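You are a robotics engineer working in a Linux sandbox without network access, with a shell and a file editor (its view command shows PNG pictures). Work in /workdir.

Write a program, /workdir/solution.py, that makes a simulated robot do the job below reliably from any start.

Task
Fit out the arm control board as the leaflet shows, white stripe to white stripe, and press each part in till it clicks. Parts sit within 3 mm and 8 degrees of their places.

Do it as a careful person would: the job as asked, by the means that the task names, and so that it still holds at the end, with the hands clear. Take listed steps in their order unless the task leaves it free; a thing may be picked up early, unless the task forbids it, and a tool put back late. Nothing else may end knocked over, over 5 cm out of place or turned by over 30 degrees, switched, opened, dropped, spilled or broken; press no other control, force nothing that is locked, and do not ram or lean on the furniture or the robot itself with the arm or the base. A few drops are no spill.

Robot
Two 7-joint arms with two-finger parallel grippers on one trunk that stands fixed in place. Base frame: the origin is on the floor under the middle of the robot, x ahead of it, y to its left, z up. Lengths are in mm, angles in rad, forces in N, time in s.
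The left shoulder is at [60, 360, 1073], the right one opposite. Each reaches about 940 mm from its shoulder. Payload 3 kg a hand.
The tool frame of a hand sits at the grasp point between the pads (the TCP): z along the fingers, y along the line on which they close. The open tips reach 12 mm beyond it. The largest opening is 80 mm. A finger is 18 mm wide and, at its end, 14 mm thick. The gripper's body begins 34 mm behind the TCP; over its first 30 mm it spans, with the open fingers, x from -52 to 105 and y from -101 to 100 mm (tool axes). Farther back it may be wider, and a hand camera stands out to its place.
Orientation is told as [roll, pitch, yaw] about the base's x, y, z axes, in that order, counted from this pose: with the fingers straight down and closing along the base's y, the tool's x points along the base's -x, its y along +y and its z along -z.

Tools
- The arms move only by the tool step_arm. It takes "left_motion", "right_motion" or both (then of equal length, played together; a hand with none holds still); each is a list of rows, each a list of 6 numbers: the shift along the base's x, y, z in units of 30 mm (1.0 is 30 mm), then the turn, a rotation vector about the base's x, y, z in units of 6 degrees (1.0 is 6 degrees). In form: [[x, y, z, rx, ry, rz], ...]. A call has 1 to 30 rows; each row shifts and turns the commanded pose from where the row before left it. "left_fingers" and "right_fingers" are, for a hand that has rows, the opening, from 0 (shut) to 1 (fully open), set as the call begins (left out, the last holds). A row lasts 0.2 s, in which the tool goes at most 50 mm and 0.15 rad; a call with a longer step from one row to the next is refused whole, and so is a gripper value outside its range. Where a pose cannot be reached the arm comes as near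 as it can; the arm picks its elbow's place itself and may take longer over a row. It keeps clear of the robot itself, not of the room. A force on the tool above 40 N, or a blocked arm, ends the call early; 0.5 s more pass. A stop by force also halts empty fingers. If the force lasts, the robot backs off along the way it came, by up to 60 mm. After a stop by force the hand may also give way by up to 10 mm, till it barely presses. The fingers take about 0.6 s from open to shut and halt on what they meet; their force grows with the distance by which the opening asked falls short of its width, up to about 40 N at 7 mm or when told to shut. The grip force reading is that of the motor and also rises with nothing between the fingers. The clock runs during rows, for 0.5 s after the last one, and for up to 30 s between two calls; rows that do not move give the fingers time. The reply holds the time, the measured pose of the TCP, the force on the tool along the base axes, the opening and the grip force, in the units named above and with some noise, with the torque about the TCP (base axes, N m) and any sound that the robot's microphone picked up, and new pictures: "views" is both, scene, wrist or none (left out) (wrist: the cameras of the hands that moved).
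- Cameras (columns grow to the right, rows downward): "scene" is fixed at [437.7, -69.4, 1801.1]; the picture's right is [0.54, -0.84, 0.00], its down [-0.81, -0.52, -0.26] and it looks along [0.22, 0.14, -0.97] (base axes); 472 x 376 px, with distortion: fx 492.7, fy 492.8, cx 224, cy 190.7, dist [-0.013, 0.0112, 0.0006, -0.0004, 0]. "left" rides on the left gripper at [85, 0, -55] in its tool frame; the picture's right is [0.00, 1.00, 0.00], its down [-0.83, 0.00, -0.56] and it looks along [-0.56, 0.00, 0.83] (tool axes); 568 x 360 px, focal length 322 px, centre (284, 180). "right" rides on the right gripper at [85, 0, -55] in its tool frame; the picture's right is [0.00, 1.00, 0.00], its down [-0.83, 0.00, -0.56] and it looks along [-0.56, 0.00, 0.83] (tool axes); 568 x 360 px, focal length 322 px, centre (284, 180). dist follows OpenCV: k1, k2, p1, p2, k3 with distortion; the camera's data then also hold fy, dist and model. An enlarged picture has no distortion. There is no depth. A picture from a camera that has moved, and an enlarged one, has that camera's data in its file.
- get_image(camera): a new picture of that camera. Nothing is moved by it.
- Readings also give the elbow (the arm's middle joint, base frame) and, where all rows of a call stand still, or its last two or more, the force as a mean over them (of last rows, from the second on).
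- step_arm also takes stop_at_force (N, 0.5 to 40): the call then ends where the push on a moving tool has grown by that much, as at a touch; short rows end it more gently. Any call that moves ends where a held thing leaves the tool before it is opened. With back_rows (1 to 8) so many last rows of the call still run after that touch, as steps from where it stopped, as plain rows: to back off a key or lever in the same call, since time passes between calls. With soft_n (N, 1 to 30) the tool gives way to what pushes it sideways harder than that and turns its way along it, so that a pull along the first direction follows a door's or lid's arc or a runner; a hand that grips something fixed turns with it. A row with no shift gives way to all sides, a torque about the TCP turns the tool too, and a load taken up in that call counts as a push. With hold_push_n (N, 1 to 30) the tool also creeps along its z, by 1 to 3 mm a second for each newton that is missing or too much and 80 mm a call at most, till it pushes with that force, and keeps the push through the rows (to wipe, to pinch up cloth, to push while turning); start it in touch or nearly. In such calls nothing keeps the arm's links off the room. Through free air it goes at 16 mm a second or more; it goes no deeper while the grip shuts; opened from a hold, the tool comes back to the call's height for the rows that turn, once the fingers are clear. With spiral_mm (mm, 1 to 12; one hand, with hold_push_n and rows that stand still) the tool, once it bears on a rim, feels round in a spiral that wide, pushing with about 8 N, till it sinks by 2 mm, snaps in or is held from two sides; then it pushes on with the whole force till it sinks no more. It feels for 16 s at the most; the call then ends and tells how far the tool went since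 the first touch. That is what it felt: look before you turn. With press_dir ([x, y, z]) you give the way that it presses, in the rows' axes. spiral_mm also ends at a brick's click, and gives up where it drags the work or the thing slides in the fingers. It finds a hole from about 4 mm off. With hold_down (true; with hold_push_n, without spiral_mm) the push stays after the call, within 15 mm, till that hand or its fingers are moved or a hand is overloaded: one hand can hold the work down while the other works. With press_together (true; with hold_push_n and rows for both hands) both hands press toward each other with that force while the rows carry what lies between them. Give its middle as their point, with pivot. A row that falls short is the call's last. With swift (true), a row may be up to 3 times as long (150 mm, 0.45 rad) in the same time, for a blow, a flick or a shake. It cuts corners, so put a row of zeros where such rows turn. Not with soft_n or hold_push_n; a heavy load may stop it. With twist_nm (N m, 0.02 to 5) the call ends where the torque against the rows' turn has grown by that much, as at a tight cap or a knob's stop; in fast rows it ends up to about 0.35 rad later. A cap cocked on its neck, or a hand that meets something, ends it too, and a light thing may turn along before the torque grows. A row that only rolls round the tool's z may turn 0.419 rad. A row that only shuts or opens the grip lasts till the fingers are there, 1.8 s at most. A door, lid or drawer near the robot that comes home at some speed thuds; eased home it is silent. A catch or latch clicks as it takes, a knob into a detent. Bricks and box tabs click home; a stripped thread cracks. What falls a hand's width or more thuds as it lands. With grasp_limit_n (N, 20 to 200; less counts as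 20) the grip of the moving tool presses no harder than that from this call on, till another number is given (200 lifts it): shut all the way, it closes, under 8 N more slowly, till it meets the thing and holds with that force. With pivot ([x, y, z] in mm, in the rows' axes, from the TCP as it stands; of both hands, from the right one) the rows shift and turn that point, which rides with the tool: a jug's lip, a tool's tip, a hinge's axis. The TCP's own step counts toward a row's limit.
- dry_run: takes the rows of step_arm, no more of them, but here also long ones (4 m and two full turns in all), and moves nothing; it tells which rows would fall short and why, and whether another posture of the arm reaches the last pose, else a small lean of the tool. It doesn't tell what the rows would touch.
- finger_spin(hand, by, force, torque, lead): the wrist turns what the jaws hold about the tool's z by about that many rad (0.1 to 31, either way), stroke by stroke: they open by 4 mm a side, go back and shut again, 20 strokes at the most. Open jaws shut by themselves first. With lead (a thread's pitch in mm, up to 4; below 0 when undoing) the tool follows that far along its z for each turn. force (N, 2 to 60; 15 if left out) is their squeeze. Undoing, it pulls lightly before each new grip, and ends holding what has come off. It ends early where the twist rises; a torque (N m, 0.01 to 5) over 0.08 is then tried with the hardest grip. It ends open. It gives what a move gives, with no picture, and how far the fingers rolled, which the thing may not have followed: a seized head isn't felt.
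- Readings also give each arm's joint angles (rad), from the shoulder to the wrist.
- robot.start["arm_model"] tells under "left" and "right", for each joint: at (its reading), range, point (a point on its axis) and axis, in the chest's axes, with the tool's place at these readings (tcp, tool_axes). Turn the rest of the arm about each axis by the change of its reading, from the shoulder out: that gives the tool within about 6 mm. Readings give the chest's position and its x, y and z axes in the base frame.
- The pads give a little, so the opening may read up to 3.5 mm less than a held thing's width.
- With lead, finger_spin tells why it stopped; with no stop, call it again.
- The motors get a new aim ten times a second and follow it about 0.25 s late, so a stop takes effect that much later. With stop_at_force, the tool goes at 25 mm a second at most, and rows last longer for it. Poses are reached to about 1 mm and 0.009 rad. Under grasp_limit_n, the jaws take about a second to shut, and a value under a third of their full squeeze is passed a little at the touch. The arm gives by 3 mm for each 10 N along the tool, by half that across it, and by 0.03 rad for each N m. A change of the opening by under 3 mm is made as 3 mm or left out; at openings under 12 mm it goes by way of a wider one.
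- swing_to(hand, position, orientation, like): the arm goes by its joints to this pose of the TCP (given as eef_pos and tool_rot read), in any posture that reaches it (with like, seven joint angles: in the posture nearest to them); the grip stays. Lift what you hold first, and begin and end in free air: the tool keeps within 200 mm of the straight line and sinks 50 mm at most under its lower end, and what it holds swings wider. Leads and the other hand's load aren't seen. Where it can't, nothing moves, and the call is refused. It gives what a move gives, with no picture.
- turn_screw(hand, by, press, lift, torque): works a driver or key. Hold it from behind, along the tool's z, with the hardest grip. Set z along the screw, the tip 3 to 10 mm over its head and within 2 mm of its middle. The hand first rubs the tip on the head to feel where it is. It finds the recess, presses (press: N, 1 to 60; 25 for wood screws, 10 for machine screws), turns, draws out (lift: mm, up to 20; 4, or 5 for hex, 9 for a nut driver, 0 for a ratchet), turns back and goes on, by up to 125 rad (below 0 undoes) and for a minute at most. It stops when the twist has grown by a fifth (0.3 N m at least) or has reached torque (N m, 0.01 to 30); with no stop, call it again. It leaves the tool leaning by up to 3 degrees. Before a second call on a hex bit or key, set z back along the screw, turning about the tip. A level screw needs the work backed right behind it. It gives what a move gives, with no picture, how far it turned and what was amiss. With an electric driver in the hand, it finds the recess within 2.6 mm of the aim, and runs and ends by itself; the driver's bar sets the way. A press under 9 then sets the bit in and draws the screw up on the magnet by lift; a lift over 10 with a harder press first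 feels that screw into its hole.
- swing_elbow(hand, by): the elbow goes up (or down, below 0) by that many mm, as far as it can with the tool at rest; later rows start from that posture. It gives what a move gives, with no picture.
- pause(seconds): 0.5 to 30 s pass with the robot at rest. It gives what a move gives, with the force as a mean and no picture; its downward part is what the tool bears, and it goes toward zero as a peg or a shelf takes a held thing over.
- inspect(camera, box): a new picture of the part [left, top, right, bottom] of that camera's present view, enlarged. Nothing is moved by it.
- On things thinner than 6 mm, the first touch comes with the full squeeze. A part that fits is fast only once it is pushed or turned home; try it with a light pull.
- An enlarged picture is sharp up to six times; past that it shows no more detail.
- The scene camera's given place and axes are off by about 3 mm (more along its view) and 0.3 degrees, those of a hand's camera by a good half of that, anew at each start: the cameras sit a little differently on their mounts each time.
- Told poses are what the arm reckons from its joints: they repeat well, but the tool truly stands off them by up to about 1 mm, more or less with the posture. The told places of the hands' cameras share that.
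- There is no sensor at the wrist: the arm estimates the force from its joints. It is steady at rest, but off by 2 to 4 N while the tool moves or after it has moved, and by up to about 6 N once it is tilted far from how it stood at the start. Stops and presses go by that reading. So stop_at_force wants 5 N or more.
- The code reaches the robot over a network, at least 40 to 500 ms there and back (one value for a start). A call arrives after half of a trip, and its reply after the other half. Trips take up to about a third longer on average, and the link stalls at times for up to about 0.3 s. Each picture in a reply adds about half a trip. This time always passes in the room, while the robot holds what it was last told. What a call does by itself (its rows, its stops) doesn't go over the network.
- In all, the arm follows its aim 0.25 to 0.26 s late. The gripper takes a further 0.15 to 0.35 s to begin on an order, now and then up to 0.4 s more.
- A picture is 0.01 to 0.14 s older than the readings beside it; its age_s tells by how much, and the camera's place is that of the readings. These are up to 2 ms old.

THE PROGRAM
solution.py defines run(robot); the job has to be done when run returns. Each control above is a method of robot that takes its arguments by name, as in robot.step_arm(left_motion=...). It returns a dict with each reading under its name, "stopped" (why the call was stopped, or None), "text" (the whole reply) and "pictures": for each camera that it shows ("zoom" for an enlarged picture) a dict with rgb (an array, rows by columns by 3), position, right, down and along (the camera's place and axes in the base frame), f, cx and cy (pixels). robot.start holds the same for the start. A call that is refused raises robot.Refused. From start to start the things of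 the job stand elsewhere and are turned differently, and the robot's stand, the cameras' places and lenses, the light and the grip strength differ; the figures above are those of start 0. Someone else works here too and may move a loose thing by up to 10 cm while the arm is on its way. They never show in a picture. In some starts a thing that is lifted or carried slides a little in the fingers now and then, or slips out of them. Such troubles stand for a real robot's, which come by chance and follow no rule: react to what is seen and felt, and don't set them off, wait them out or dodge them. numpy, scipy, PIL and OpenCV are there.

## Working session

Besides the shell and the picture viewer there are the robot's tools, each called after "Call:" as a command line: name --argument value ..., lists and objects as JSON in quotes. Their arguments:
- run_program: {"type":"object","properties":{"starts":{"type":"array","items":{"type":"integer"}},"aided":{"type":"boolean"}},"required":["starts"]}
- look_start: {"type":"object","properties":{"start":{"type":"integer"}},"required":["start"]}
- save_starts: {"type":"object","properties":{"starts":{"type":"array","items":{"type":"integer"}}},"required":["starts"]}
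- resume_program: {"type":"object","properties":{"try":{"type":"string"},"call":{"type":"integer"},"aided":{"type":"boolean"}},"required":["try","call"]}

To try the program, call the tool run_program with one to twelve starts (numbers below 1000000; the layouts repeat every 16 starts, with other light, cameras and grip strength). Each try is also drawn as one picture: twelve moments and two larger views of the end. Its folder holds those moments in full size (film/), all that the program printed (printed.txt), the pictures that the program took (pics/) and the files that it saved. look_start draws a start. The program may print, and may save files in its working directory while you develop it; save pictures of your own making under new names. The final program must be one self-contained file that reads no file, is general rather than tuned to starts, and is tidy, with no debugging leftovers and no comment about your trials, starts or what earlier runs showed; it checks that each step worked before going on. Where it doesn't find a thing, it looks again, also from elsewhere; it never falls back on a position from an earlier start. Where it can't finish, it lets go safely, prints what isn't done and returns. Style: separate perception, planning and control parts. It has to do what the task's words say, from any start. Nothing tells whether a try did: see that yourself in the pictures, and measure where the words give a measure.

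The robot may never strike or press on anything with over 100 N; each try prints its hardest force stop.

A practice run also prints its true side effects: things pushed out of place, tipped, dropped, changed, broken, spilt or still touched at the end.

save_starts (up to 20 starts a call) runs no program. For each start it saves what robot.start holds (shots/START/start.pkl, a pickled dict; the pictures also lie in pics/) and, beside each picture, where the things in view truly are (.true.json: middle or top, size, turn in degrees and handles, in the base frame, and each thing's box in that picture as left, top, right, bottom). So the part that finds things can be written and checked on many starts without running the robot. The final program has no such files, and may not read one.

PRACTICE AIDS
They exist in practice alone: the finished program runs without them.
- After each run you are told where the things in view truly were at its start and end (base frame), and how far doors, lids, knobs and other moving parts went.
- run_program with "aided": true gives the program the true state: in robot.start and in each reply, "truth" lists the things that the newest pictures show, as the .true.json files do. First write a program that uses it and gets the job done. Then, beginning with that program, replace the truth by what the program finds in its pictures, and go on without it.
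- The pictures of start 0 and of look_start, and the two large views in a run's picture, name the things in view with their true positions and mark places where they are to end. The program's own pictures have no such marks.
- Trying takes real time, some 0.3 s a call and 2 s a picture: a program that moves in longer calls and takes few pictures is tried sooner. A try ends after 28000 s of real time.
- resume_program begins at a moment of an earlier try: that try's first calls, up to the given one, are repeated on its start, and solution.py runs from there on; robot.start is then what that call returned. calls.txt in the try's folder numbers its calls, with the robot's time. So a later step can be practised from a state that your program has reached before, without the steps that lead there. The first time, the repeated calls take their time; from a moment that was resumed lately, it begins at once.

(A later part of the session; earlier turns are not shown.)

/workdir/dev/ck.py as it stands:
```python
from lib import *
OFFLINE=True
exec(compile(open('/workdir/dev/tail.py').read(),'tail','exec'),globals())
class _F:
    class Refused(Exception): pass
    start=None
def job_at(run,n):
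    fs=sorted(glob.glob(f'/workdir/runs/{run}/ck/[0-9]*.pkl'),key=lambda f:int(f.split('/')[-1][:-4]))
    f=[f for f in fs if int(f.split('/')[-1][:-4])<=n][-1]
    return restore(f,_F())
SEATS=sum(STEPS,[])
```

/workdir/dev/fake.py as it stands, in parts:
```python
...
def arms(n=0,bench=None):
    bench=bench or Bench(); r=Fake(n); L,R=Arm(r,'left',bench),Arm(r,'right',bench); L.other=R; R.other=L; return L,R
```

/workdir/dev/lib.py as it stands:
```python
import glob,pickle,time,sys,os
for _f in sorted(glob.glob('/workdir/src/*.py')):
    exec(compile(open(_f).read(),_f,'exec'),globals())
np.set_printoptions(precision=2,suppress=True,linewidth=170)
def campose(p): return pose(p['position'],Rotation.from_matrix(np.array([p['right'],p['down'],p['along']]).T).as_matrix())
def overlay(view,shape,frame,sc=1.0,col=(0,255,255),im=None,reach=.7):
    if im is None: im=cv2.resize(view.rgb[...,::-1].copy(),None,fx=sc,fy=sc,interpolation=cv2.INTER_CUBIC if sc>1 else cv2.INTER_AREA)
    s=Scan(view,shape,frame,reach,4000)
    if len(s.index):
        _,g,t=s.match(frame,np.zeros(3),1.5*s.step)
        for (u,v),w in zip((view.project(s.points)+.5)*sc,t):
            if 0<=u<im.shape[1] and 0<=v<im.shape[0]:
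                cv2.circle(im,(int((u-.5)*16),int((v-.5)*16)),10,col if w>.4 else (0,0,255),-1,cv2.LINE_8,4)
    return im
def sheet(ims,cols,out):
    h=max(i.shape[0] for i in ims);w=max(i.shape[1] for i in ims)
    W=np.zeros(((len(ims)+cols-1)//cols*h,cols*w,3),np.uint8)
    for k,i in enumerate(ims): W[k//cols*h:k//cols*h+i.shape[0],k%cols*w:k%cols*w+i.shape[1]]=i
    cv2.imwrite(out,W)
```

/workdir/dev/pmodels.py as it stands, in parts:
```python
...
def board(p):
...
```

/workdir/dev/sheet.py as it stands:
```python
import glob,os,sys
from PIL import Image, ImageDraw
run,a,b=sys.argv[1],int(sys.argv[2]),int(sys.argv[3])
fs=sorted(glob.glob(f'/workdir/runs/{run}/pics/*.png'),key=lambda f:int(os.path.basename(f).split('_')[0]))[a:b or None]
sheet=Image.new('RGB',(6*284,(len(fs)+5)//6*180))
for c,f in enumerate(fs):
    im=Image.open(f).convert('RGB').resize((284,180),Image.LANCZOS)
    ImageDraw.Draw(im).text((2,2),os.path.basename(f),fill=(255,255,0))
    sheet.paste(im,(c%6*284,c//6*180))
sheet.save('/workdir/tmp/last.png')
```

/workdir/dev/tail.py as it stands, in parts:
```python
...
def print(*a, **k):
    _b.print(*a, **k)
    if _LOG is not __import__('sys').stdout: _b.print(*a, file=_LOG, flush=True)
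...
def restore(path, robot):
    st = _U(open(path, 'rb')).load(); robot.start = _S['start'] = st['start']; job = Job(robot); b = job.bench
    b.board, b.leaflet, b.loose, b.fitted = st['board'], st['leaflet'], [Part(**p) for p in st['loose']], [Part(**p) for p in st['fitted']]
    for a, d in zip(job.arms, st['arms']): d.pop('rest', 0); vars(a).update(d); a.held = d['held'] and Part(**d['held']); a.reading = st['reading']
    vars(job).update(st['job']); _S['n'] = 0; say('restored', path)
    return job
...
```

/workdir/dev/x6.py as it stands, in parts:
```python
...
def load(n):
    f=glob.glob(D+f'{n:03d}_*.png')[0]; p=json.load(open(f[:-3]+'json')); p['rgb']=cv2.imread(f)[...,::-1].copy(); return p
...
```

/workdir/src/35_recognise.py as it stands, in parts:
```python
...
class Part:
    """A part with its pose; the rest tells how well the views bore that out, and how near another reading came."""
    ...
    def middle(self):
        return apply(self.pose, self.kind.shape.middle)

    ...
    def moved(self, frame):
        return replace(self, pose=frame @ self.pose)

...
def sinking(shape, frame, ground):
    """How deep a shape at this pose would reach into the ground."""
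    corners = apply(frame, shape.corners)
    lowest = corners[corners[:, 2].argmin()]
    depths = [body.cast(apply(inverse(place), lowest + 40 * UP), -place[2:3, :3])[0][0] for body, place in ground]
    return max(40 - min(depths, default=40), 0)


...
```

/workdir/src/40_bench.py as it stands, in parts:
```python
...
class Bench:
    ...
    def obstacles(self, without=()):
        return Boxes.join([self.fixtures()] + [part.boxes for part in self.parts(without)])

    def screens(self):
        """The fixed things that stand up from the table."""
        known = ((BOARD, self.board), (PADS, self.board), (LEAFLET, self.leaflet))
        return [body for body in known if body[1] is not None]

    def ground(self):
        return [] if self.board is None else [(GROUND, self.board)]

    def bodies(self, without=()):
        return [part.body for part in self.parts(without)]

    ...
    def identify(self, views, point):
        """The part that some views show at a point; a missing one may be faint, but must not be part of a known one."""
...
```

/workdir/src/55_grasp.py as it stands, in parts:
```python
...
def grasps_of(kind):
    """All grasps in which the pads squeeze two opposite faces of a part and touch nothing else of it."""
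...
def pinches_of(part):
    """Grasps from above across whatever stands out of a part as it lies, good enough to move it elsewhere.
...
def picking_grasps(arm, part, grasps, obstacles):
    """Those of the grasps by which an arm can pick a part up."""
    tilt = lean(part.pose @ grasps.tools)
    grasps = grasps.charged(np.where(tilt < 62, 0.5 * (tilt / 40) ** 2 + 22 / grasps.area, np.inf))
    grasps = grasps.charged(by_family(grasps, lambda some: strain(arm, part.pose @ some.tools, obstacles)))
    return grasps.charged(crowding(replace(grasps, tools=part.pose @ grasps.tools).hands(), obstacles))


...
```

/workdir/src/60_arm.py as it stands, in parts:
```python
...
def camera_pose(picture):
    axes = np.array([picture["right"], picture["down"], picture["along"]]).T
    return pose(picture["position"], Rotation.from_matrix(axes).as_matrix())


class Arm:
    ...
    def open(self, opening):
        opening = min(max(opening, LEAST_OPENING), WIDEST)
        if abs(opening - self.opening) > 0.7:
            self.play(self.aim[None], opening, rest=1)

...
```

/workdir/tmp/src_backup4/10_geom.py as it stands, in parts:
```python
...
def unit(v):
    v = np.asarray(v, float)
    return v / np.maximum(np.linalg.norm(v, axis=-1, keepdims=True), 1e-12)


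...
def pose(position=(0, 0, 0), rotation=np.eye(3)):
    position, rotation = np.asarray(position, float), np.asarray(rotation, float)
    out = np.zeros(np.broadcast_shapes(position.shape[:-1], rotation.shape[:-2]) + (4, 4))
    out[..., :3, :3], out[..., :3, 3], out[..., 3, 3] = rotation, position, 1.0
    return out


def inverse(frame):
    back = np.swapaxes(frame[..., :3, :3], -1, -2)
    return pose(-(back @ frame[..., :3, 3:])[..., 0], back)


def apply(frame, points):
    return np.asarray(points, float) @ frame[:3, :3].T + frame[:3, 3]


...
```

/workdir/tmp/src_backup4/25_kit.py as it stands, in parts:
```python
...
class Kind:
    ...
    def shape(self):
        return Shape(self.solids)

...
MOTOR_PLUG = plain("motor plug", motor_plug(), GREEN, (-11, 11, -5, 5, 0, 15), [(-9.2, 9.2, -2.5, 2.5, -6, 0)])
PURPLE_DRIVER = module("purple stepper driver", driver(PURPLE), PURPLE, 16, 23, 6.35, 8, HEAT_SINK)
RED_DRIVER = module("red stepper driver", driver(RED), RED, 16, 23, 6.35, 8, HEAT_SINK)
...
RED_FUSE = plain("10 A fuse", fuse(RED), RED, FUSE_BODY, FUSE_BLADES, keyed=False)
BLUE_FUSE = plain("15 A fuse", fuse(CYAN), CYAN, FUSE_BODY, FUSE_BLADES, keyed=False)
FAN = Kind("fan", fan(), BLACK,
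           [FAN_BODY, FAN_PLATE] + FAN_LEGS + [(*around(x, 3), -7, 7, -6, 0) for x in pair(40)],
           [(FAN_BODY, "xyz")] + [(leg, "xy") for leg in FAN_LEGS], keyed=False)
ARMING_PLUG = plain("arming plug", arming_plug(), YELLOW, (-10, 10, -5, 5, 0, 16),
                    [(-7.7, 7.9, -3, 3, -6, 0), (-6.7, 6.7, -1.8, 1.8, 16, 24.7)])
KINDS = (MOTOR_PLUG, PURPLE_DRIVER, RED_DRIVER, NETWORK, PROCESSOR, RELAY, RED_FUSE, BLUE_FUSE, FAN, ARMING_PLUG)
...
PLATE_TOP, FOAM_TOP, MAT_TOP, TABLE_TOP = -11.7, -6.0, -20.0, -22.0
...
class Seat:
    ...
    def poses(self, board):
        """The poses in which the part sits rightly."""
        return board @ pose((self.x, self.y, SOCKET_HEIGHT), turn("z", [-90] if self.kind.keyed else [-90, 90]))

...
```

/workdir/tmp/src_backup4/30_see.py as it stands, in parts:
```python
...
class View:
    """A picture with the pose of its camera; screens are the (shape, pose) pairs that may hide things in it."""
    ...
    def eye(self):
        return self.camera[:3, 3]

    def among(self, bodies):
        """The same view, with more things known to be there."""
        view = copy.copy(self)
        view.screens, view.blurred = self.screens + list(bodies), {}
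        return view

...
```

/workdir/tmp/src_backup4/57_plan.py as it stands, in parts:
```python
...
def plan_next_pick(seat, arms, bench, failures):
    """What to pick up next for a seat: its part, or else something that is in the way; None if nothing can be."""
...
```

Call:
run_program --starts '[80]' --aided true

```text
start 80: the program ran to its end; ended at 183 s after 150 calls; force stops 0; side effects: none; picture: runs/035_start80/film.png
truly, at the start (base frame, mm): stepper driver middle [587.0, 150.0, 750.0], turned -78.0 degrees; motor plug middle [506.0, 241.0, 747.0], turned -32.0 degrees; stepper driver middle [474.0, 180.0, 750.0], turned -15.0 degrees; motor plug middle [823.0, 209.0, 747.0], turned -44.0 degrees; stepper driver middle [797.0, 148.0, 750.0], turned 91.0 degrees; motor plug middle [671.0, 308.0, 747.0], turned -6.0 degrees; stepper driver middle [584.0, 332.0, 750.0], turned -111.0 degrees; motor plug middle [482.0, 74.0, 747.0], turned -88.0 degrees; arming plug middle [833.0, -234.0, 747.0], turned -102.0 degrees; blade fuse middle [566.0, 84.0, 744.0], turned -167.0 degrees; blade fuse middle [550.0, -71.0, 744.0], turned 11.0 degrees; plug-in relay middle [507.0, 35.0, 754.0], turned -89.0 degrees; plug-in relay middle [531.0, 135.0, 750.0], turned 137.0 degrees; processor module middle [498.0, -70.0, 750.0], turned -78.0 degrees; network module middle [609.0, -256.0, 750.0], turned 99.0 degrees; cooling fan middle [490.0, 330.0, 762.0], turned 156.0 degrees
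truly, at the end (base frame, mm): stepper driver middle [587.0, 150.0, 750.0], turned -78.0 degrees; motor plug middle [506.0, 241.0, 747.0], turned -32.0 degrees; stepper driver middle [474.0, 180.0, 750.0], turned -15.0 degrees; motor plug middle [823.0, 209.0, 747.0], turned -44.0 degrees; stepper driver middle [797.0, 148.0, 750.0], turned 91.0 degrees; motor plug middle [671.0, 308.0, 747.0], turned -6.0 degrees; stepper driver middle [584.0, 332.0, 750.0], turned -111.0 degrees; motor plug middle [482.0, 74.0, 747.0], turned -88.0 degrees; arming plug middle [833.0, -234.0, 747.0], turned -102.0 degrees; blade fuse middle [566.0, 84.0, 744.0], turned -167.0 degrees; blade fuse middle [550.0, -71.0, 744.0], turned 11.0 degrees; plug-in relay middle [507.0, 35.0, 754.0], turned -89.0 degrees; plug-in relay middle [531.0, 135.0, 750.0], turned 137.0 degrees; processor module middle [498.0, -70.0, 750.0], turned -78.0 degrees; network module middle [609.0, -256.0, 750.0], turned 99.0 degrees; cooling fan middle [490.0, 330.0, 762.0], turned 156.0 degrees
```

```bash
cd /workdir; cut -c1-200 runs/035_start80/log.txt; cd dev; cat > t1.py <<'E'
from ck import *
job=job_at('035_start80',1000); b=job.bench
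p=[p for p in b.loose if p.kind is RED_FUSE][0]
print(p.middle, apply(inverse(b.board),p.middle), np.round(p.pose[:3,:3],2), 'sink', sinking(p.kind.shape,p.pose,b.ground()), apply(p.pose,p.kind.shape.corners)[:,2].min(), b.board[2,3]+MAT_TOP)
b.loose=[p]
for arm in job.arms:
    for g in (grasps_of(p.kind), pinches_of(p)):
        k=picking_grasps(arm,p,g,b.obstacles([p])); print(arm.side,len(g),len(k),k.cost[:3])
E
OPENBLAS_NUM_THREADS=1 python t1.py
```

```text
[7 6s] calibrate right [ 0.8  1.7 -3.3] 0.63
[7 6s] rough board [692.  33. 780.]
[13 11s] board [695.4  35.3 763. ] [-0.  -0.   0.3] 0.77 [-0.1  0.2  0.2  0.1 -0.2 -0.3]
[20 21s] calibrate left [ 0.7 -2.1  2.1] 0.67
[26 25s] board [695.4  34.9 763.1] [ 0.  -0.   0.1] 0.74 [-0.1  0.5  0.1  0.1  0.  -0.4  0.  -0.2  0.2  0.  -0.3  0.1]
[37 35s] spot False 0.86 [587.  149.3 752.1]
[43 41s] inspect 2 purple ste [588.1 149.9 751.4] sc 3973 sup 0.68 like 0.80 riv 0.80  | true stepper  [ 1.1 -0.1  1.4] tilt 97/97
[43 41s] spot False 0.84 [532.7 137.2 752.1]
[49 49s] inspect 2 relay [531.6 135.  751.6] sc 3271 sup 0.74 like 0.95 riv 0.86  | true plug-in  [ 0.6 -0.   1.6] tilt 89/90
[49 49s] spot False 0.80 [477.1 178.2 752.1]
[55 55s] inspect 2 purple ste [475.1 180.3 751.5] sc 3842 sup 0.65 like 0.79 riv 0.82  | true stepper  [1.1 0.3 1.5] tilt 96/97
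[55 55s] spot False 0.78 [567.7  87.8 752.1]
[61 62s] inspect 2 10 A fuse [566.8  85.5 746.1] sc 2676 sup 0.80 like 0.93 riv 0.35  | true blade fu [0.8 1.5 2.1] tilt 90/90
[61 62s] spot False 0.64 [502.7  39.5 752.1]
[67 68s] inspect 2 relay [507.8  34.6 755. ] sc 3249 sup 0.66 like 0.83 riv 0.89  | true plug-in  [ 0.8 -0.4  1. ] tilt 123/123
[67 68s] spot False 0.97 [507.1 317.5 752.1]
[73 74s] inspect 2 fan [490.9 331.4 762.4] sc 9668 sup 0.80 like 0.88 riv 0.62  | true cooling  [0.9 1.4 0.4] tilt 2/1
[79 81s] inspect 2 fan [490.9 331.7 762. ] sc 10327 sup 0.81 like 0.90 riv 0.61  | true cooling  [0.9 1.7 0. ] tilt 2/1
[79 81s] spot False 0.88 [508.4 240.3 752.1]
[85 89s] inspect 2 motor plug [506.7 241.6 747.9] sc 3685 sup 0.75 like 0.88 riv 0.87  | true motor pl [0.7 0.6 0.9] tilt 90/90
[85 89s] spot False 0.83 [584.2 332.4 751.3]
[91 96s] inspect 2 purple ste [585.3 332.3 751. ] sc 3743 sup 0.68 like 0.77 riv 0.66  | true stepper  [1.3 0.3 1. ] tilt 96/97
[91 96s] spot False 0.83 [671.7 305.7 752.1]
[97 104s] inspect 2 motor plug [671.  310.  749.1] sc 3982 sup 0.77 like 0.90 riv 0.81  | true motor pl [0.  2.  2.1] tilt 90/90
[97 104s] spot False 0.83 [797.9 147.2 752.1]
[103 111s] inspect 2 red steppe [797.9 148.6 750.5] sc 3944 sup 0.67 like 0.75 riv 0.58  | true stepper  [0.9 0.6 0.5] tilt 92/97
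[103 111s] spot False 0.59 [823.2 201.5 752.1]
[109 117s] inspect 2 motor plug [823.3 208.8 747.5] sc 3863 sup 0.78 like 0.86 riv 0.82  | true motor pl [ 0.3 -0.2  0.5] tilt 90/90
[117 124s] spot False 0.56 [ 600.8 -254.1  752.1]
[123 130s] inspect 2 network mo [ 607.7 -256.   750.1] sc 4349 sup 0.75 like 0.76 riv 0.50  | true network  [-1.3  0.   0.1] tilt 0/0
[123 130s] spot False 0.94 [482.1  73.3 752.1]
[129 136s] inspect 2 motor plug [481.   73.9 748. ] sc 3976 sup 0.76 like 0.85 riv 0.78  | true motor pl [-1.  -0.1  1. ] tilt 89/90
[129 136s] spot False 0.93 [500.4 -70.2 752.1]
[135 142s] inspect 2 processor  [497.2 -69.6 750. ] sc 7148 sup 0.72 like 0.81 riv 0.70  | true processo [-0.8  0.4  0. ] tilt 0/0
[135 142s] spot False 0.75 [551.1 -73.8 752.1]
[141 149s] inspect 2 15 A fuse [549.2 -71.3 745.6] sc 2515 sup 0.76 like 0.95 riv 0.39  | true blade fu [-0.8 -0.3  1.6] tilt 90/90
[141 149s] spot False 0.87 [ 833.7 -234.6  751.5]
[150 163s] inspect 2 arming plu [ 834.1 -234.6  746.8] sc 3741 sup 0.72 like 0.93 riv 0.93  | true arming p [ 1.1 -0.6 -0.2] tilt 82/82
[150 164s] END calltime 135.86 cpu 28.72 MB 279
[0 0s] restored /workdir/runs/035_start80/ck/150.pkl
[566.8  85.5 746.1] [-128.5   50.7  -17.1] [[-1.   0.  -0.2]
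 [-0.2  0.   1. ]
 [ 0.   1.  -0. ]] sink 0 743.3449354743872 743.1248509436437
left 29504 0 []
left 11306 219 [1.9 1.9 1.9]
right 29504 0 []
right 11306 219 [1.9 1.9 1.9]
```

```bash
cd /workdir; python dev/sheet.py 034_start80 60 140
```

```text
(no output)
```

View /workdir/tmp/last.png

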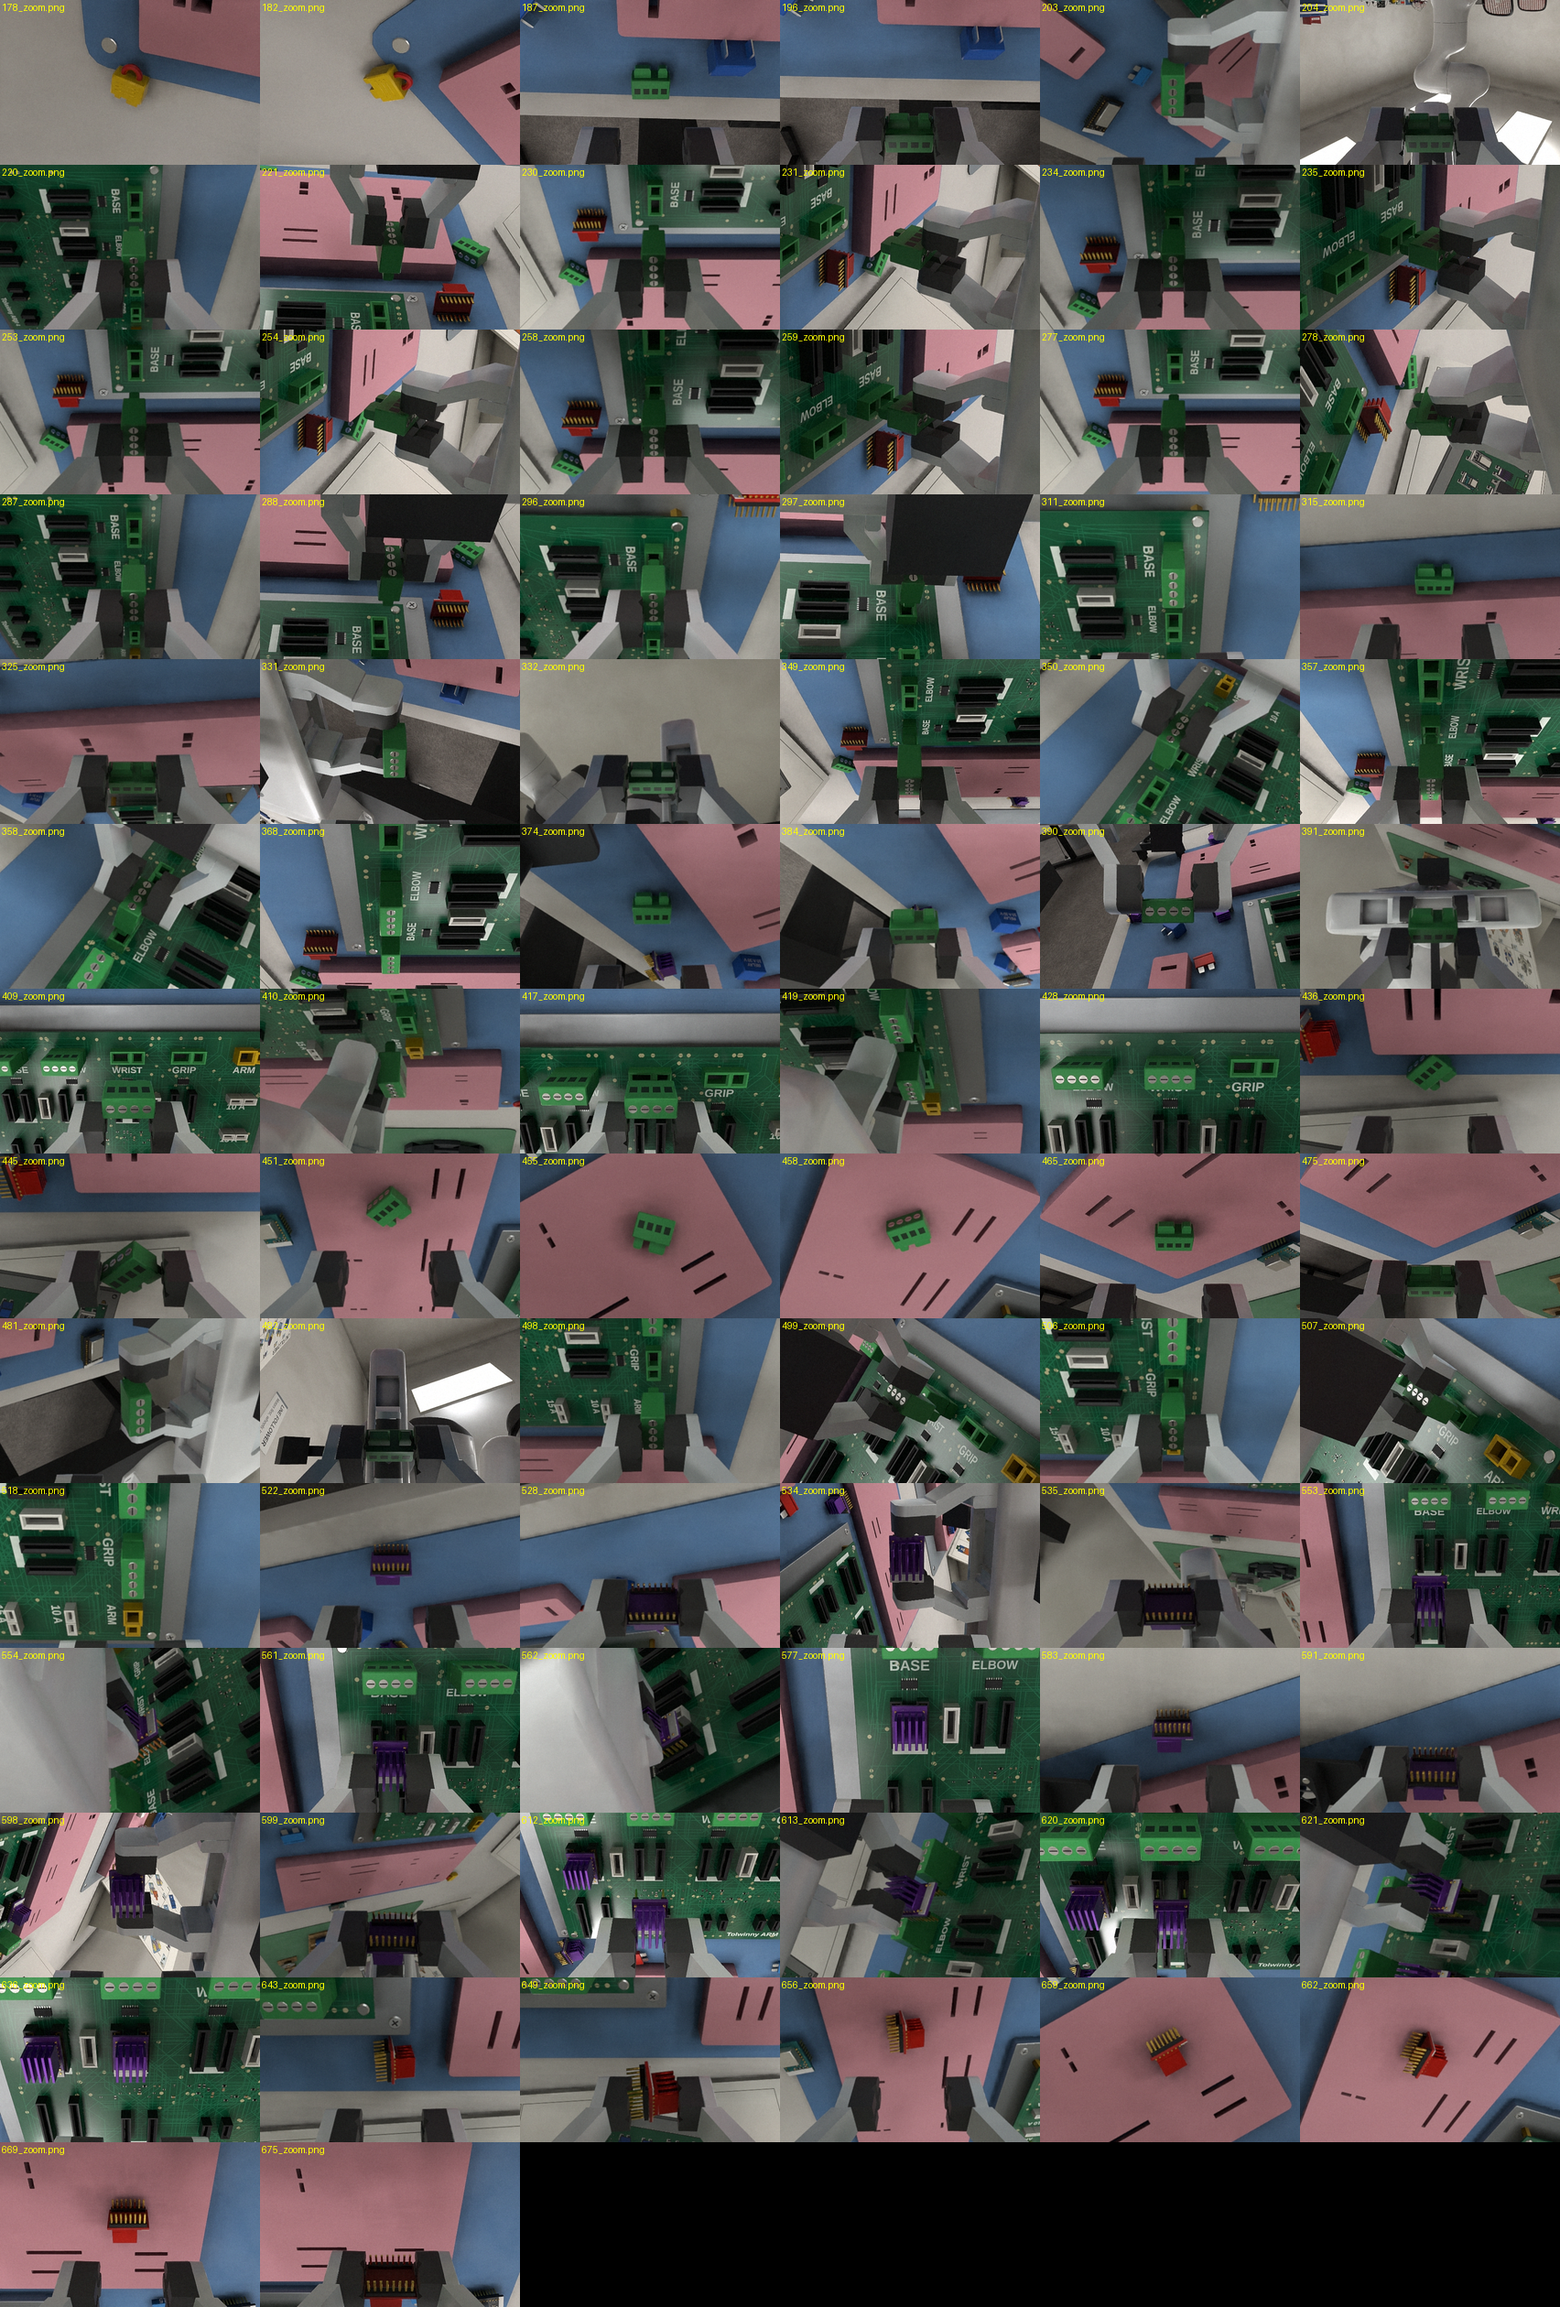

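```bash
cd /workdir/dev; cat insp.py; cat ../runs/034_start80/pics/068_zoom.json; echo; sed -n 1,75p ../src/30_see.py
```

```text
"""Rebuilds the views of a logged inspection from a run's pictures."""
from ck import *
import json,io,contextlib,re,functools
@functools.cache
def thumbs(run):
    fs=sorted(glob.glob(f'/workdir/runs/{run}/pics/*_zoom.png'),key=lambda f:int(os.path.basename(f).split('_')[0]))
    return fs,np.array([cv2.resize(cv2.imread(f),(36,24),interpolation=cv2.INTER_AREA) for f in fs]).astype(np.float32)
def rebuild(run,n,tag='inspect'):
    with contextlib.redirect_stdout(io.StringIO()): j=job_at(run,n)
    im=cv2.imread(f'/workdir/runs/{run}/dbg/{n:04d}_{tag}.jpg'); fs,T=thumbs(run); views=[]
    for k in range(im.shape[1]//568):
        t=cv2.resize(im[:,568*k:568*k+568],(36,24),interpolation=cv2.INTER_AREA)
        f=fs[np.abs(T-t).mean((1,2,3)).argmin()]; p=json.load(open(f[:-3]+'json')); p['rgb']=cv2.imread(f)[...,::-1].copy()
        best=None
        for a in j.arms:
            cam=camera_pose(p)@inverse(a.told_mount)@a.mount; tool=camera_pose(p)@inverse(a.told_mount)
            v=View(p,cam,a.gains,j.bench.screens(),j.bench.ground())
            r=fit(BOARD,j.bench.board,[v],reaches=(2.5,1.2),doubt=(0.01,)*6,slack=0.8)
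            q=np.linalg.norm(r.shifts)
            if best is None or q<best[0]: best=(q,v)
        views.append(best[1].among(j.bench.bodies()))
    return j,views
if __name__=='__main__':
    for n,pt in ((1042,(498.5,114.9,771.2)),(1056,(517.3,118.2,771.2)),(1090,(505.4,116.3,771.2)),(1096,(524.7,118.5,771.2)),(1062,(499,101,771.2))):
        j,views=rebuild('031_start51',n); P=patches_of(PROCESSOR,views,np.array(pt))
        print(n,'bound',sum(gallery(PROCESSOR).bound(p) for p in P))
        for s,g in guesses(PROCESSOR,P):
            m=measure(PROCESSOR,g,P,reaches=(3,1.5,.8)); print('  ',round(s),m.middle,round(m.score),round(m.support,2),round(m.likeness,2),round(m.pose[2,2],2))
{"position": [563.8, 90.1, 960.0], "right": [0.9999, 0.0105, 0.0018], "down": [0.0105, -0.9999, 0.0006], "along": [0.0018, -0.0006, -1.0], "f": 793.7, "cx": 284.0, "cy": 177.5, "age_s": 0.037}


# ======================================================================================
# Perception
# ======================================================================================

# A tint is (log R/G, log B/G).  Glare and shade spread each colour along a line of tints.
# Rows: colour, how usual it is, the line's two ends, scatter, darkest and brightest value (the mat's green is 100).
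SWATCHES = (
    (MAT, 1.0, (-0.26, 0.24), (-0.30, 0.27), 0.022, 50, 185),
    (MAT, 0.8, (-0.18, 0.18), (-0.30, 0.27), 0.03, 15, 80),
    (FOAM, 1.0, (0.29, 0.08), (0.34, 0.07), 0.03, 40, 270),
    (FOAM, 0.6, (0.12, 0.15), (0.38, 0.06), 0.06, 20, 130),
    (TABLE, 1.0, (0.0, 0.0), (0.01, -0.02), 0.025, 60, 280),
    (STEEL, 1.0, (0.0, 0.0), (-0.03, 0.03), 0.03, 20, 260),
    (STEEL, 0.5, (0.0, 0.0), (-0.25, 0.22), 0.04, 15, 130),
    (LACQUER, 1.0, (-0.46, -0.22), (-0.95, -0.35), 0.05, 35, 110),
    (LACQUER, 1.0, (-0.15, -0.06), (-0.46, -0.22), 0.04, 55, 190),
    (LACQUER, 0.7, (0.0, 0.0), (-0.15, -0.06), 0.03, 130, 280),
    (MOSS, 1.0, (-0.15, -0.11), (-0.5, -0.42), 0.04, 25, 85),
    (MOSS, 0.3, (-0.05, -0.04), (-0.3, -0.25), 0.04, 70, 150),
    (BLACK, 1.0, (0.0, 0.0), (-0.03, 0.02), 0.04, 0, 72),
    (BLACK, 0.3, (0.0, 0.0), (-0.02, 0.01), 0.03, 0, 150),
    (BLACK, 0.3, (0.1, -0.2), (-0.2, 0.2), 0.12, 0, 50),
    (WHITE, 1.0, (0.0, 0.0), (-0.02, 0.01), 0.035, 90, 400),
    (SILVER, 1.0, (0.0, -0.02), (-0.03, 0.03), 0.05, 50, 400),
    (SILVER, 0.3, (0.0, 0.0), (-0.6, 0.6), 0.08, 15, 170),
    (SILVER, 0.1, (0.0, 0.0), (0.01, 0.0), 0.7, 15, 170),
    (GOLD, 1.0, (0.08, -0.3), (0.2, -0.8), 0.08, 40, 280),
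    (GOLD, 0.25, (-0.05, 0.0), (0.2, -0.3), 0.18, 30, 300),
    (GREEN, 1.0, (-0.58, -0.41), (-0.84, -0.58), 0.05, 45, 210),
    (GREEN, 0.7, (-0.6, -0.2), (-0.75, -0.45), 0.09, 25, 100),
    (GREEN, 0.4, (-0.3, -0.22), (-0.58, -0.41), 0.04, 130, 250),
    (TEAL, 1.0, (-0.4, 0.0), (-0.88, 0.0), 0.05, 25, 120),
    (TEAL, 0.5, (-0.08, 0.0), (-0.4, 0.0), 0.035, 70, 190),
    (PURPLE, 1.0, (0.35, 0.65), (0.6, 1.0), 0.11, 20, 270),
    (PURPLE, 0.5, (0.15, 0.35), (0.35, 0.65), 0.1, 15, 300),
    (RED, 1.0, (0.85, 0.0), (1.7, -0.28), 0.13, 30, 300),
    (RED, 0.6, (0.48, 0.0), (0.85, 0.0), 0.06, 130, 320),
    (RED, 0.6, (0.6, 0.2), (1.0, 0.05), 0.12, 15, 100),
    (YELLOW, 1.0, (0.16, -1.0), (0.18, -2.6), 0.09, 45, 260),
    (YELLOW, 0.5, (0.15, -0.55), (0.16, -1.0), 0.08, 30, 280),
    (CYAN, 1.0, (-0.55, 0.37), (-0.98, 0.45), 0.045, 35, 220),
    (CYAN, 0.5, (-0.27, 0.25), (-0.55, 0.37), 0.03, 175, 260),
    (NAVY, 1.0, (-0.4, 0.52), (-0.9, 0.7), 0.055, 20, 220),
    (NAVY, 0.6, (-0.25, 0.38), (-0.4, 0.52), 0.04, 15, 240),
    (HOLLOW, 1.0, (0.0, 0.0), (0.01, 0.0), 0.6, 0, 400),
)
MAT_TINT, TINTS, VALUES = np.array([-0.29, 0.27]), 104, 24


def tint_of(rgb):
    logs = np.log(np.asarray(rgb, np.float32) + 8)
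    return logs[..., [0, 2]] - logs[..., 1:2]


def shade_of(rgb):
    """Row of the colour table for each pixel."""
    tints = (np.arcsinh(tint_of(rgb) / 0.4) * 20 + TINTS / 2).astype(np.int32).clip(0, TINTS - 1)
    values = (np.log(rgb.max(-1) / 8 + 1) * 6).astype(np.int32).clip(0, VALUES - 1)
    return (tints[..., 0] * TINTS + tints[..., 1]) * VALUES + values


@cache
def colour_table():
    """How well each shade suits each colour."""
    steps = 0.4 * np.sinh((np.arange(TINTS) + 0.5 - TINTS / 2) / 20)
    tint = np.stack(np.meshgrid(steps, steps, indexing="ij"), -1).reshape(-1, 1, 2)
    value = 8 * np.exp((np.arange(VALUES) + 0.5) / 6)
    table = np.zeros((TINTS ** 2 * VALUES, OTHER + 1), np.float32)
    for colour, usual, start, end, scatter, darkest, brightest in SWATCHES:
        along = np.subtract(end, start)
        share = np.clip((tint - start) @ along / (along @ along), 0, 1)
        off = np.linalg.norm(tint - start - share[..., None] * along, axis=2) / (scatter + 1.2 / value)
        beyond = np.maximum(np.log((darkest + 8) / value), np.log(value / (brightest + 8))).clip(0)
```

```bash
cd /workdir/dev; cat > t2.py <<'E'
from ck import *
import json
job=job_at('035_start80',1000); b=job.bench; a=job.arms[0]
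def V(n,arm=a,without=()):
    f=f'/workdir/runs/034_start80/pics/{n:03d}_zoom.png'; p=json.load(open(f[:-3]+'json')); p['rgb']=cv2.imread(f)[...,::-1].copy()
    return View(p,camera_pose(p)@inverse(arm.told_mount)@arm.mount,arm.gains,b.screens(),b.ground()).among(b.bodies(without))
p=[p for p in b.loose if p.kind is RED_FUSE][0]
b.loose.remove(p)
q=b.identify([V(68),V(72)],np.array([567.7,87.8,752.1])); print(q.kind.name,q.middle,q.support,q.score,apply(q.pose,q.kind.shape.corners)[:,2].min())
b.loose.append(q)
keep=[p for p in b.loose if p.kind in (RED_FUSE,BLUE_FUSE,FAN,ARMING_PLUG)]
full=b.loose
b.fitted=[Part(s.kind,s.poses(b.board)[0]) for s in SEATS[:12]]; b.loose=keep
pl=plan_next_pick(SEATS[12],job.arms,b,[]); print(pl and (pl.cost,pl.aside))
b.fitted=b.fitted[:7]; b.loose=[p for p in full if p.kind not in (MOTOR_PLUG,RED_DRIVER) and not (p.kind is PURPLE_DRIVER and abs(p.middle[0]-587)+abs(p.middle[1]-150)>9)]
for arm in job.arms:
  vs=[V(722,arm),V(725,arm)]
  r=np.array([v.camera[:3,2] for v in vs]); 
  cs=[]
  for v in vs:
    d=unit(v.camera[:3,:3]@np.r_[(np.array([284,180])-v.centre)/v.focal,1]); cs.append(v.eye+d*(755-v.eye[2])/d[2])
  print(cs); q=b.identify(vs,cs[0]); print(q and (q.kind.name,q.middle,q.support,q.score,q.likeness,q.plausible))
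E
OPENBLAS_NUM_THREADS=1 python t2.py
```

```text
[0 0s] restored /workdir/runs/035_start80/ck/150.pkl
10 A fuse [567.   83.8 744.5] 0.8025755842431033 2522.468679891118 741.7239440342901
(np.float64(2.3571512569612305), True)
[array([628.3, 145.8, 755. ]), array([632.4, 150.8, 755. ])]
None
[array([628.6, 151. , 755. ]), array([636.5, 156.5, 755. ])]
('network module', array([638.8, 150.7, 752.2]), np.float64(0.2390504188954137), np.float64(-76.34778403744059), np.float32(0.6480112), np.False_)
```

```bash
cd /workdir/dev; cat >> t2.py <<'E'
b.fitted=[Part(s.kind,s.poses(b.board)[0]) for s in SEATS[:12]]
q=[p for p in keep if p.kind is RED_FUSE][0]
for dz in (1,0,-.25,-.5,-.75,-1,-1.5,-2):
    b.loose=[p for p in keep if p is not q]+[q.moved(pose((0,0,dz)))]
    pl=plan_next_pick(SEATS[12],job.arms,b,[]); print(dz,pl and (pl.cost,pl.aside,pl.part.kind.name))
E
OPENBLAS_NUM_THREADS=1 python t2.py; grep -h "inspect\|confirm" ../runs/0{2[4-9],31}_start*/log.txt | grep "true" | python -c "
import sys,re,numpy as np,collections
D=collections.defaultdict(list)
for l in sys.stdin:
    m=re.search(r'(inspect|confirm) \d (.{5,10}) \[.*sup ([\d.]+).*true \S+ ?\S* *\[(.*?)\]',l)
    if m and float(m[3])>.5:
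        v=np.array(m[4].split(),float)
        if np.abs(v).max()<6: D[m[1],m[2]].append(v)
for k,v in sorted(D.items()):
    v=np.array(v); print(k,len(v),np.round(v.mean(0),2),np.round(v.std(0),2),np.round(np.percentile(v[:,2],[1,5,50,95,99]),1))
"
```

```text
[0 0s] restored /workdir/runs/035_start80/ck/150.pkl
10 A fuse [567.   83.8 744.5] 0.8025755842431033 2522.468679891118 741.7239440342901
(np.float64(2.3571512569612305), True)
[array([628.3, 145.8, 755. ]), array([632.4, 150.8, 755. ])]
None
[array([628.6, 151. , 755. ]), array([636.5, 156.5, 755. ])]
('network module', array([638.8, 150.7, 752.2]), np.float64(0.2390504188954137), np.float64(-76.34778403744059), np.float32(0.6480112), np.False_)
1 (np.float64(1.9270715573075425), True, '10 A fuse')
0 (np.float64(2.3571512569612305), True, '10 A fuse')
-0.25 None
-0.5 None
-0.75 None
-1 None
-1.5 None
-2 None
('confirm', '10 A fuse') 39 [ 0.05 -0.33  1.42] [0.72 0.81 0.47] [0.4 0.5 1.4 2.  2.5]
('confirm', '15 A fuse') 53 [-0.1  -0.02  1.  ] [0.66 0.64 0.56] [-0.4  0.2  1.   1.7  2.2]
('confirm', 'arming plu') 42 [-0.07  0.02  0.61] [0.73 0.84 0.6 ] [-0.9 -0.3  0.6  1.3  2. ]
('confirm', 'motor plug') 154 [0.09 0.1  0.61] [0.64 0.76 0.53] [-0.7 -0.3  0.6  1.4  1.7]
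('confirm', 'network mo') 35 [0.03 0.01 0.04] [0.71 0.69 0.54] [-1.4 -0.6  0.   0.9  1.2]
('confirm', 'processor ') 34 [-0.14 -0.09  0.12] [0.51 0.67 0.62] [-1.4 -1.   0.2  1.   1.1]
('confirm', 'purple ste') 110 [ 0.09 -0.12  0.06] [0.69 0.79 0.51] [-1.2 -0.9  0.1  0.9  1.1]
('confirm', 'red steppe') 37 [ 0.08 -0.18  0.19] [0.68 0.71 0.5 ] [-0.9 -0.6  0.1  0.9  1.4]
('confirm', 'relay') 77 [-0.07 -0.14  0.46] [0.68 0.68 0.59] [-0.8 -0.5  0.4  1.5  1.8]
('inspect', '10 A fuse') 41 [-0.05 -0.14  1.36] [1.01 0.91 0.62] [-0.   0.3  1.3  2.1  2.8]
('inspect', '15 A fuse') 56 [-0.06  0.02  0.93] [0.72 0.65 0.67] [-0.5 -0.1  0.9  1.8  2.6]
('inspect', 'arming plu') 53 [-0.08 -0.05  0.48] [0.96 0.94 0.72] [-1.3 -0.8  0.4  1.6  1.8]
('inspect', 'motor plug') 170 [0.08 0.05 0.62] [0.73 0.77 0.64] [-0.9 -0.4  0.6  1.6  1.8]
('inspect', 'network mo') 42 [-0.01 -0.02 -0.13] [0.74 0.77 0.72] [-1.9 -1.  -0.2  1.   1.7]
('inspect', 'processor ') 44 [ 0.08 -0.14  0.01] [0.66 0.91 0.73] [-1.6 -1.2 -0.   1.2  1.3]
('inspect', 'purple ste') 116 [ 0.03 -0.1   0.12] [0.93 0.89 0.6 ] [-1.3 -0.9  0.2  0.8  1.3]
('inspect', 'red steppe') 43 [ 0.03 -0.3   0.19] [0.75 0.64 0.54] [-0.9 -0.8  0.2  1.   1.5]
('inspect', 'relay') 92 [-0.15  0.09  0.49] [0.74 0.81 0.67] [-1.  -0.7  0.5  1.7  1.9]
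```

```bash
cd /workdir/dev; cat lib.py | head -30; cat > poses.py <<'E'
"""Board-relative start poses of all parts in all layouts, from the first checkpoints."""
from ck import *
import io,contextlib,pickle
out={}
for run in sorted(glob.glob('/workdir/runs/0[23]*_start*')):
    name=os.path.basename(run); lay=int(name.split('start')[1])%16
    fs=sorted(glob.glob(run+'/ck/[0-9]*.pkl'),key=lambda f:int(f.split('/')[-1][:-4]))
    if not fs: continue
    try:
        with contextlib.redirect_stdout(io.StringIO()): j=restore(fs[0],_F() if 0 else type('F',(),dict(Refused=Exception,start=None))())
    except Exception as e: print(name,repr(e)[:60]); continue
    if len(j.bench.loose)==16 and not j.bench.fitted:
        out[lay]=(name,int(fs[0].split('/')[-1][:-4]),[(KINDS.index(p.kind),inverse(j.bench.board)@p.pose) for p in j.bench.loose])
print({k:v[:2] for k,v in sorted(out.items())}); pickle.dump(out,open('/workdir/data/poses.pkl','wb'))
import matplotlib; 
E
sed -i '/matplotlib/d' poses.py; OPENBLAS_NUM_THREADS=1 python poses.py; nproc
```

```text
import glob,pickle,time,sys,os
for _f in sorted(glob.glob('/workdir/src/*.py')):
    exec(compile(open(_f).read(),_f,'exec'),globals())
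np.set_printoptions(precision=2,suppress=True,linewidth=170)
def campose(p): return pose(p['position'],Rotation.from_matrix(np.array([p['right'],p['down'],p['along']]).T).as_matrix())
def overlay(view,shape,frame,sc=1.0,col=(0,255,255),im=None,reach=.7):
    if im is None: im=cv2.resize(view.rgb[...,::-1].copy(),None,fx=sc,fy=sc,interpolation=cv2.INTER_CUBIC if sc>1 else cv2.INTER_AREA)
    s=Scan(view,shape,frame,reach,4000)
    if len(s.index):
        _,g,t=s.match(frame,np.zeros(3),1.5*s.step)
        for (u,v),w in zip((view.project(s.points)+.5)*sc,t):
            if 0<=u<im.shape[1] and 0<=v<im.shape[0]:
                cv2.circle(im,(int((u-.5)*16),int((v-.5)*16)),10,col if w>.4 else (0,0,255),-1,cv2.LINE_8,4)
    return im
def sheet(ims,cols,out):
    h=max(i.shape[0] for i in ims);w=max(i.shape[1] for i in ims)
    W=np.zeros(((len(ims)+cols-1)//cols*h,cols*w,3),np.uint8)
    for k,i in enumerate(ims): W[k//cols*h:k//cols*h+i.shape[0],k%cols*w:k%cols*w+i.shape[1]]=i
    cv2.imwrite(out,W)
[0 0s] restored /workdir/runs/020_start25/ck/138.pkl
[0 0s] restored /workdir/runs/020_start26/ck/102.pkl
[0 0s] restored /workdir/runs/020_start27/ck/112.pkl
[0 1s] restored /workdir/runs/020_start28/ck/102.pkl
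[0 1s] restored /workdir/runs/020_start29/ck/103.pkl
[0 1s] restored /workdir/runs/020_start31/ck/112.pkl
[0 1s] restored /workdir/runs/020_start34/ck/108.pkl
[0 1s] restored /workdir/runs/020_start36/ck/103.pkl
[0 1s] restored /workdir/runs/020_start39/ck/102.pkl
[0 1s] restored /workdir/runs/020_start40/ck/125.pkl
[0 1s] restored /workdir/runs/021_start26/ck/0.pkl
[0 1s] restored /workdir/runs/024_start41/ck/178.pkl
[0 2s] restored /workdir/runs/024_start42/ck/194.pkl
[0 2s] restored /workdir/runs/024_start43/ck/159.pkl
[0 2s] restored /workdir/runs/024_start44/ck/147.pkl
[0 2s] restored /workdir/runs/024_start45/ck/150.pkl
[0 2s] restored /workdir/runs/024_start46/ck/150.pkl
[0 2s] restored /workdir/runs/024_start47/ck/153.pkl
[0 2s] restored /workdir/runs/024_start48/ck/155.pkl
[0 2s] restored /workdir/runs/024_start49/ck/147.pkl
[0 2s] restored /workdir/runs/024_start51/ck/150.pkl
[0 3s] restored /workdir/runs/024_start53/ck/166.pkl
[0 3s] restored /workdir/runs/024_start54/ck/155.pkl
[0 3s] restored /workdir/runs/025_start46/ck/0.pkl
[0 3s] restored /workdir/runs/026_start46/ck/0.pkl
[0 3s] restored /workdir/runs/027_start46/ck/0.pkl
[0 3s] restored /workdir/runs/028_start46/ck/0.pkl
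[0 3s] restored /workdir/runs/029_start50/ck/156.pkl
[0 3s] restored /workdir/runs/029_start52/ck/149.pkl
[0 3s] restored /workdir/runs/029_start55/ck/167.pkl
[0 4s] restored /workdir/runs/029_start56/ck/197.pkl
[0 4s] restored /workdir/runs/029_start57/ck/165.pkl
[0 4s] restored /workdir/runs/029_start58/ck/185.pkl
[0 4s] restored /workdir/runs/029_start59/ck/168.pkl
[0 4s] restored /workdir/runs/029_start60/ck/147.pkl
[0 4s] restored /workdir/runs/029_start62/ck/198.pkl
[0 4s] restored /workdir/runs/031_start49/ck/147.pkl
[0 4s] restored /workdir/runs/031_start50/ck/153.pkl
[0 5s] restored /workdir/runs/031_start51/ck/147.pkl
[0 5s] restored /workdir/runs/031_start52/ck/149.pkl
[0 5s] restored /workdir/runs/031_start53/ck/155.pkl
[0 5s] restored /workdir/runs/031_start64/ck/149.pkl
[0 5s] restored /workdir/runs/032_start64/ck/0.pkl
[0 5s] restored /workdir/runs/035_start80/ck/150.pkl
{0: ('035_start80', 150), 1: ('031_start49', 147), 2: ('031_start50', 153), 3: ('031_start51', 147), 4: ('031_start52', 149), 5: ('031_start53', 155), 6: ('024_start54', 155), 7: ('029_start55', 167), 8: ('029_start56', 197), 9: ('029_start57', 165), 10: ('029_start58', 185), 11: ('020_start27', 112), 12: ('029_start60', 147), 13: ('024_start45', 150), 14: ('029_start62', 198), 15: ('024_start47', 153)}
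2
```

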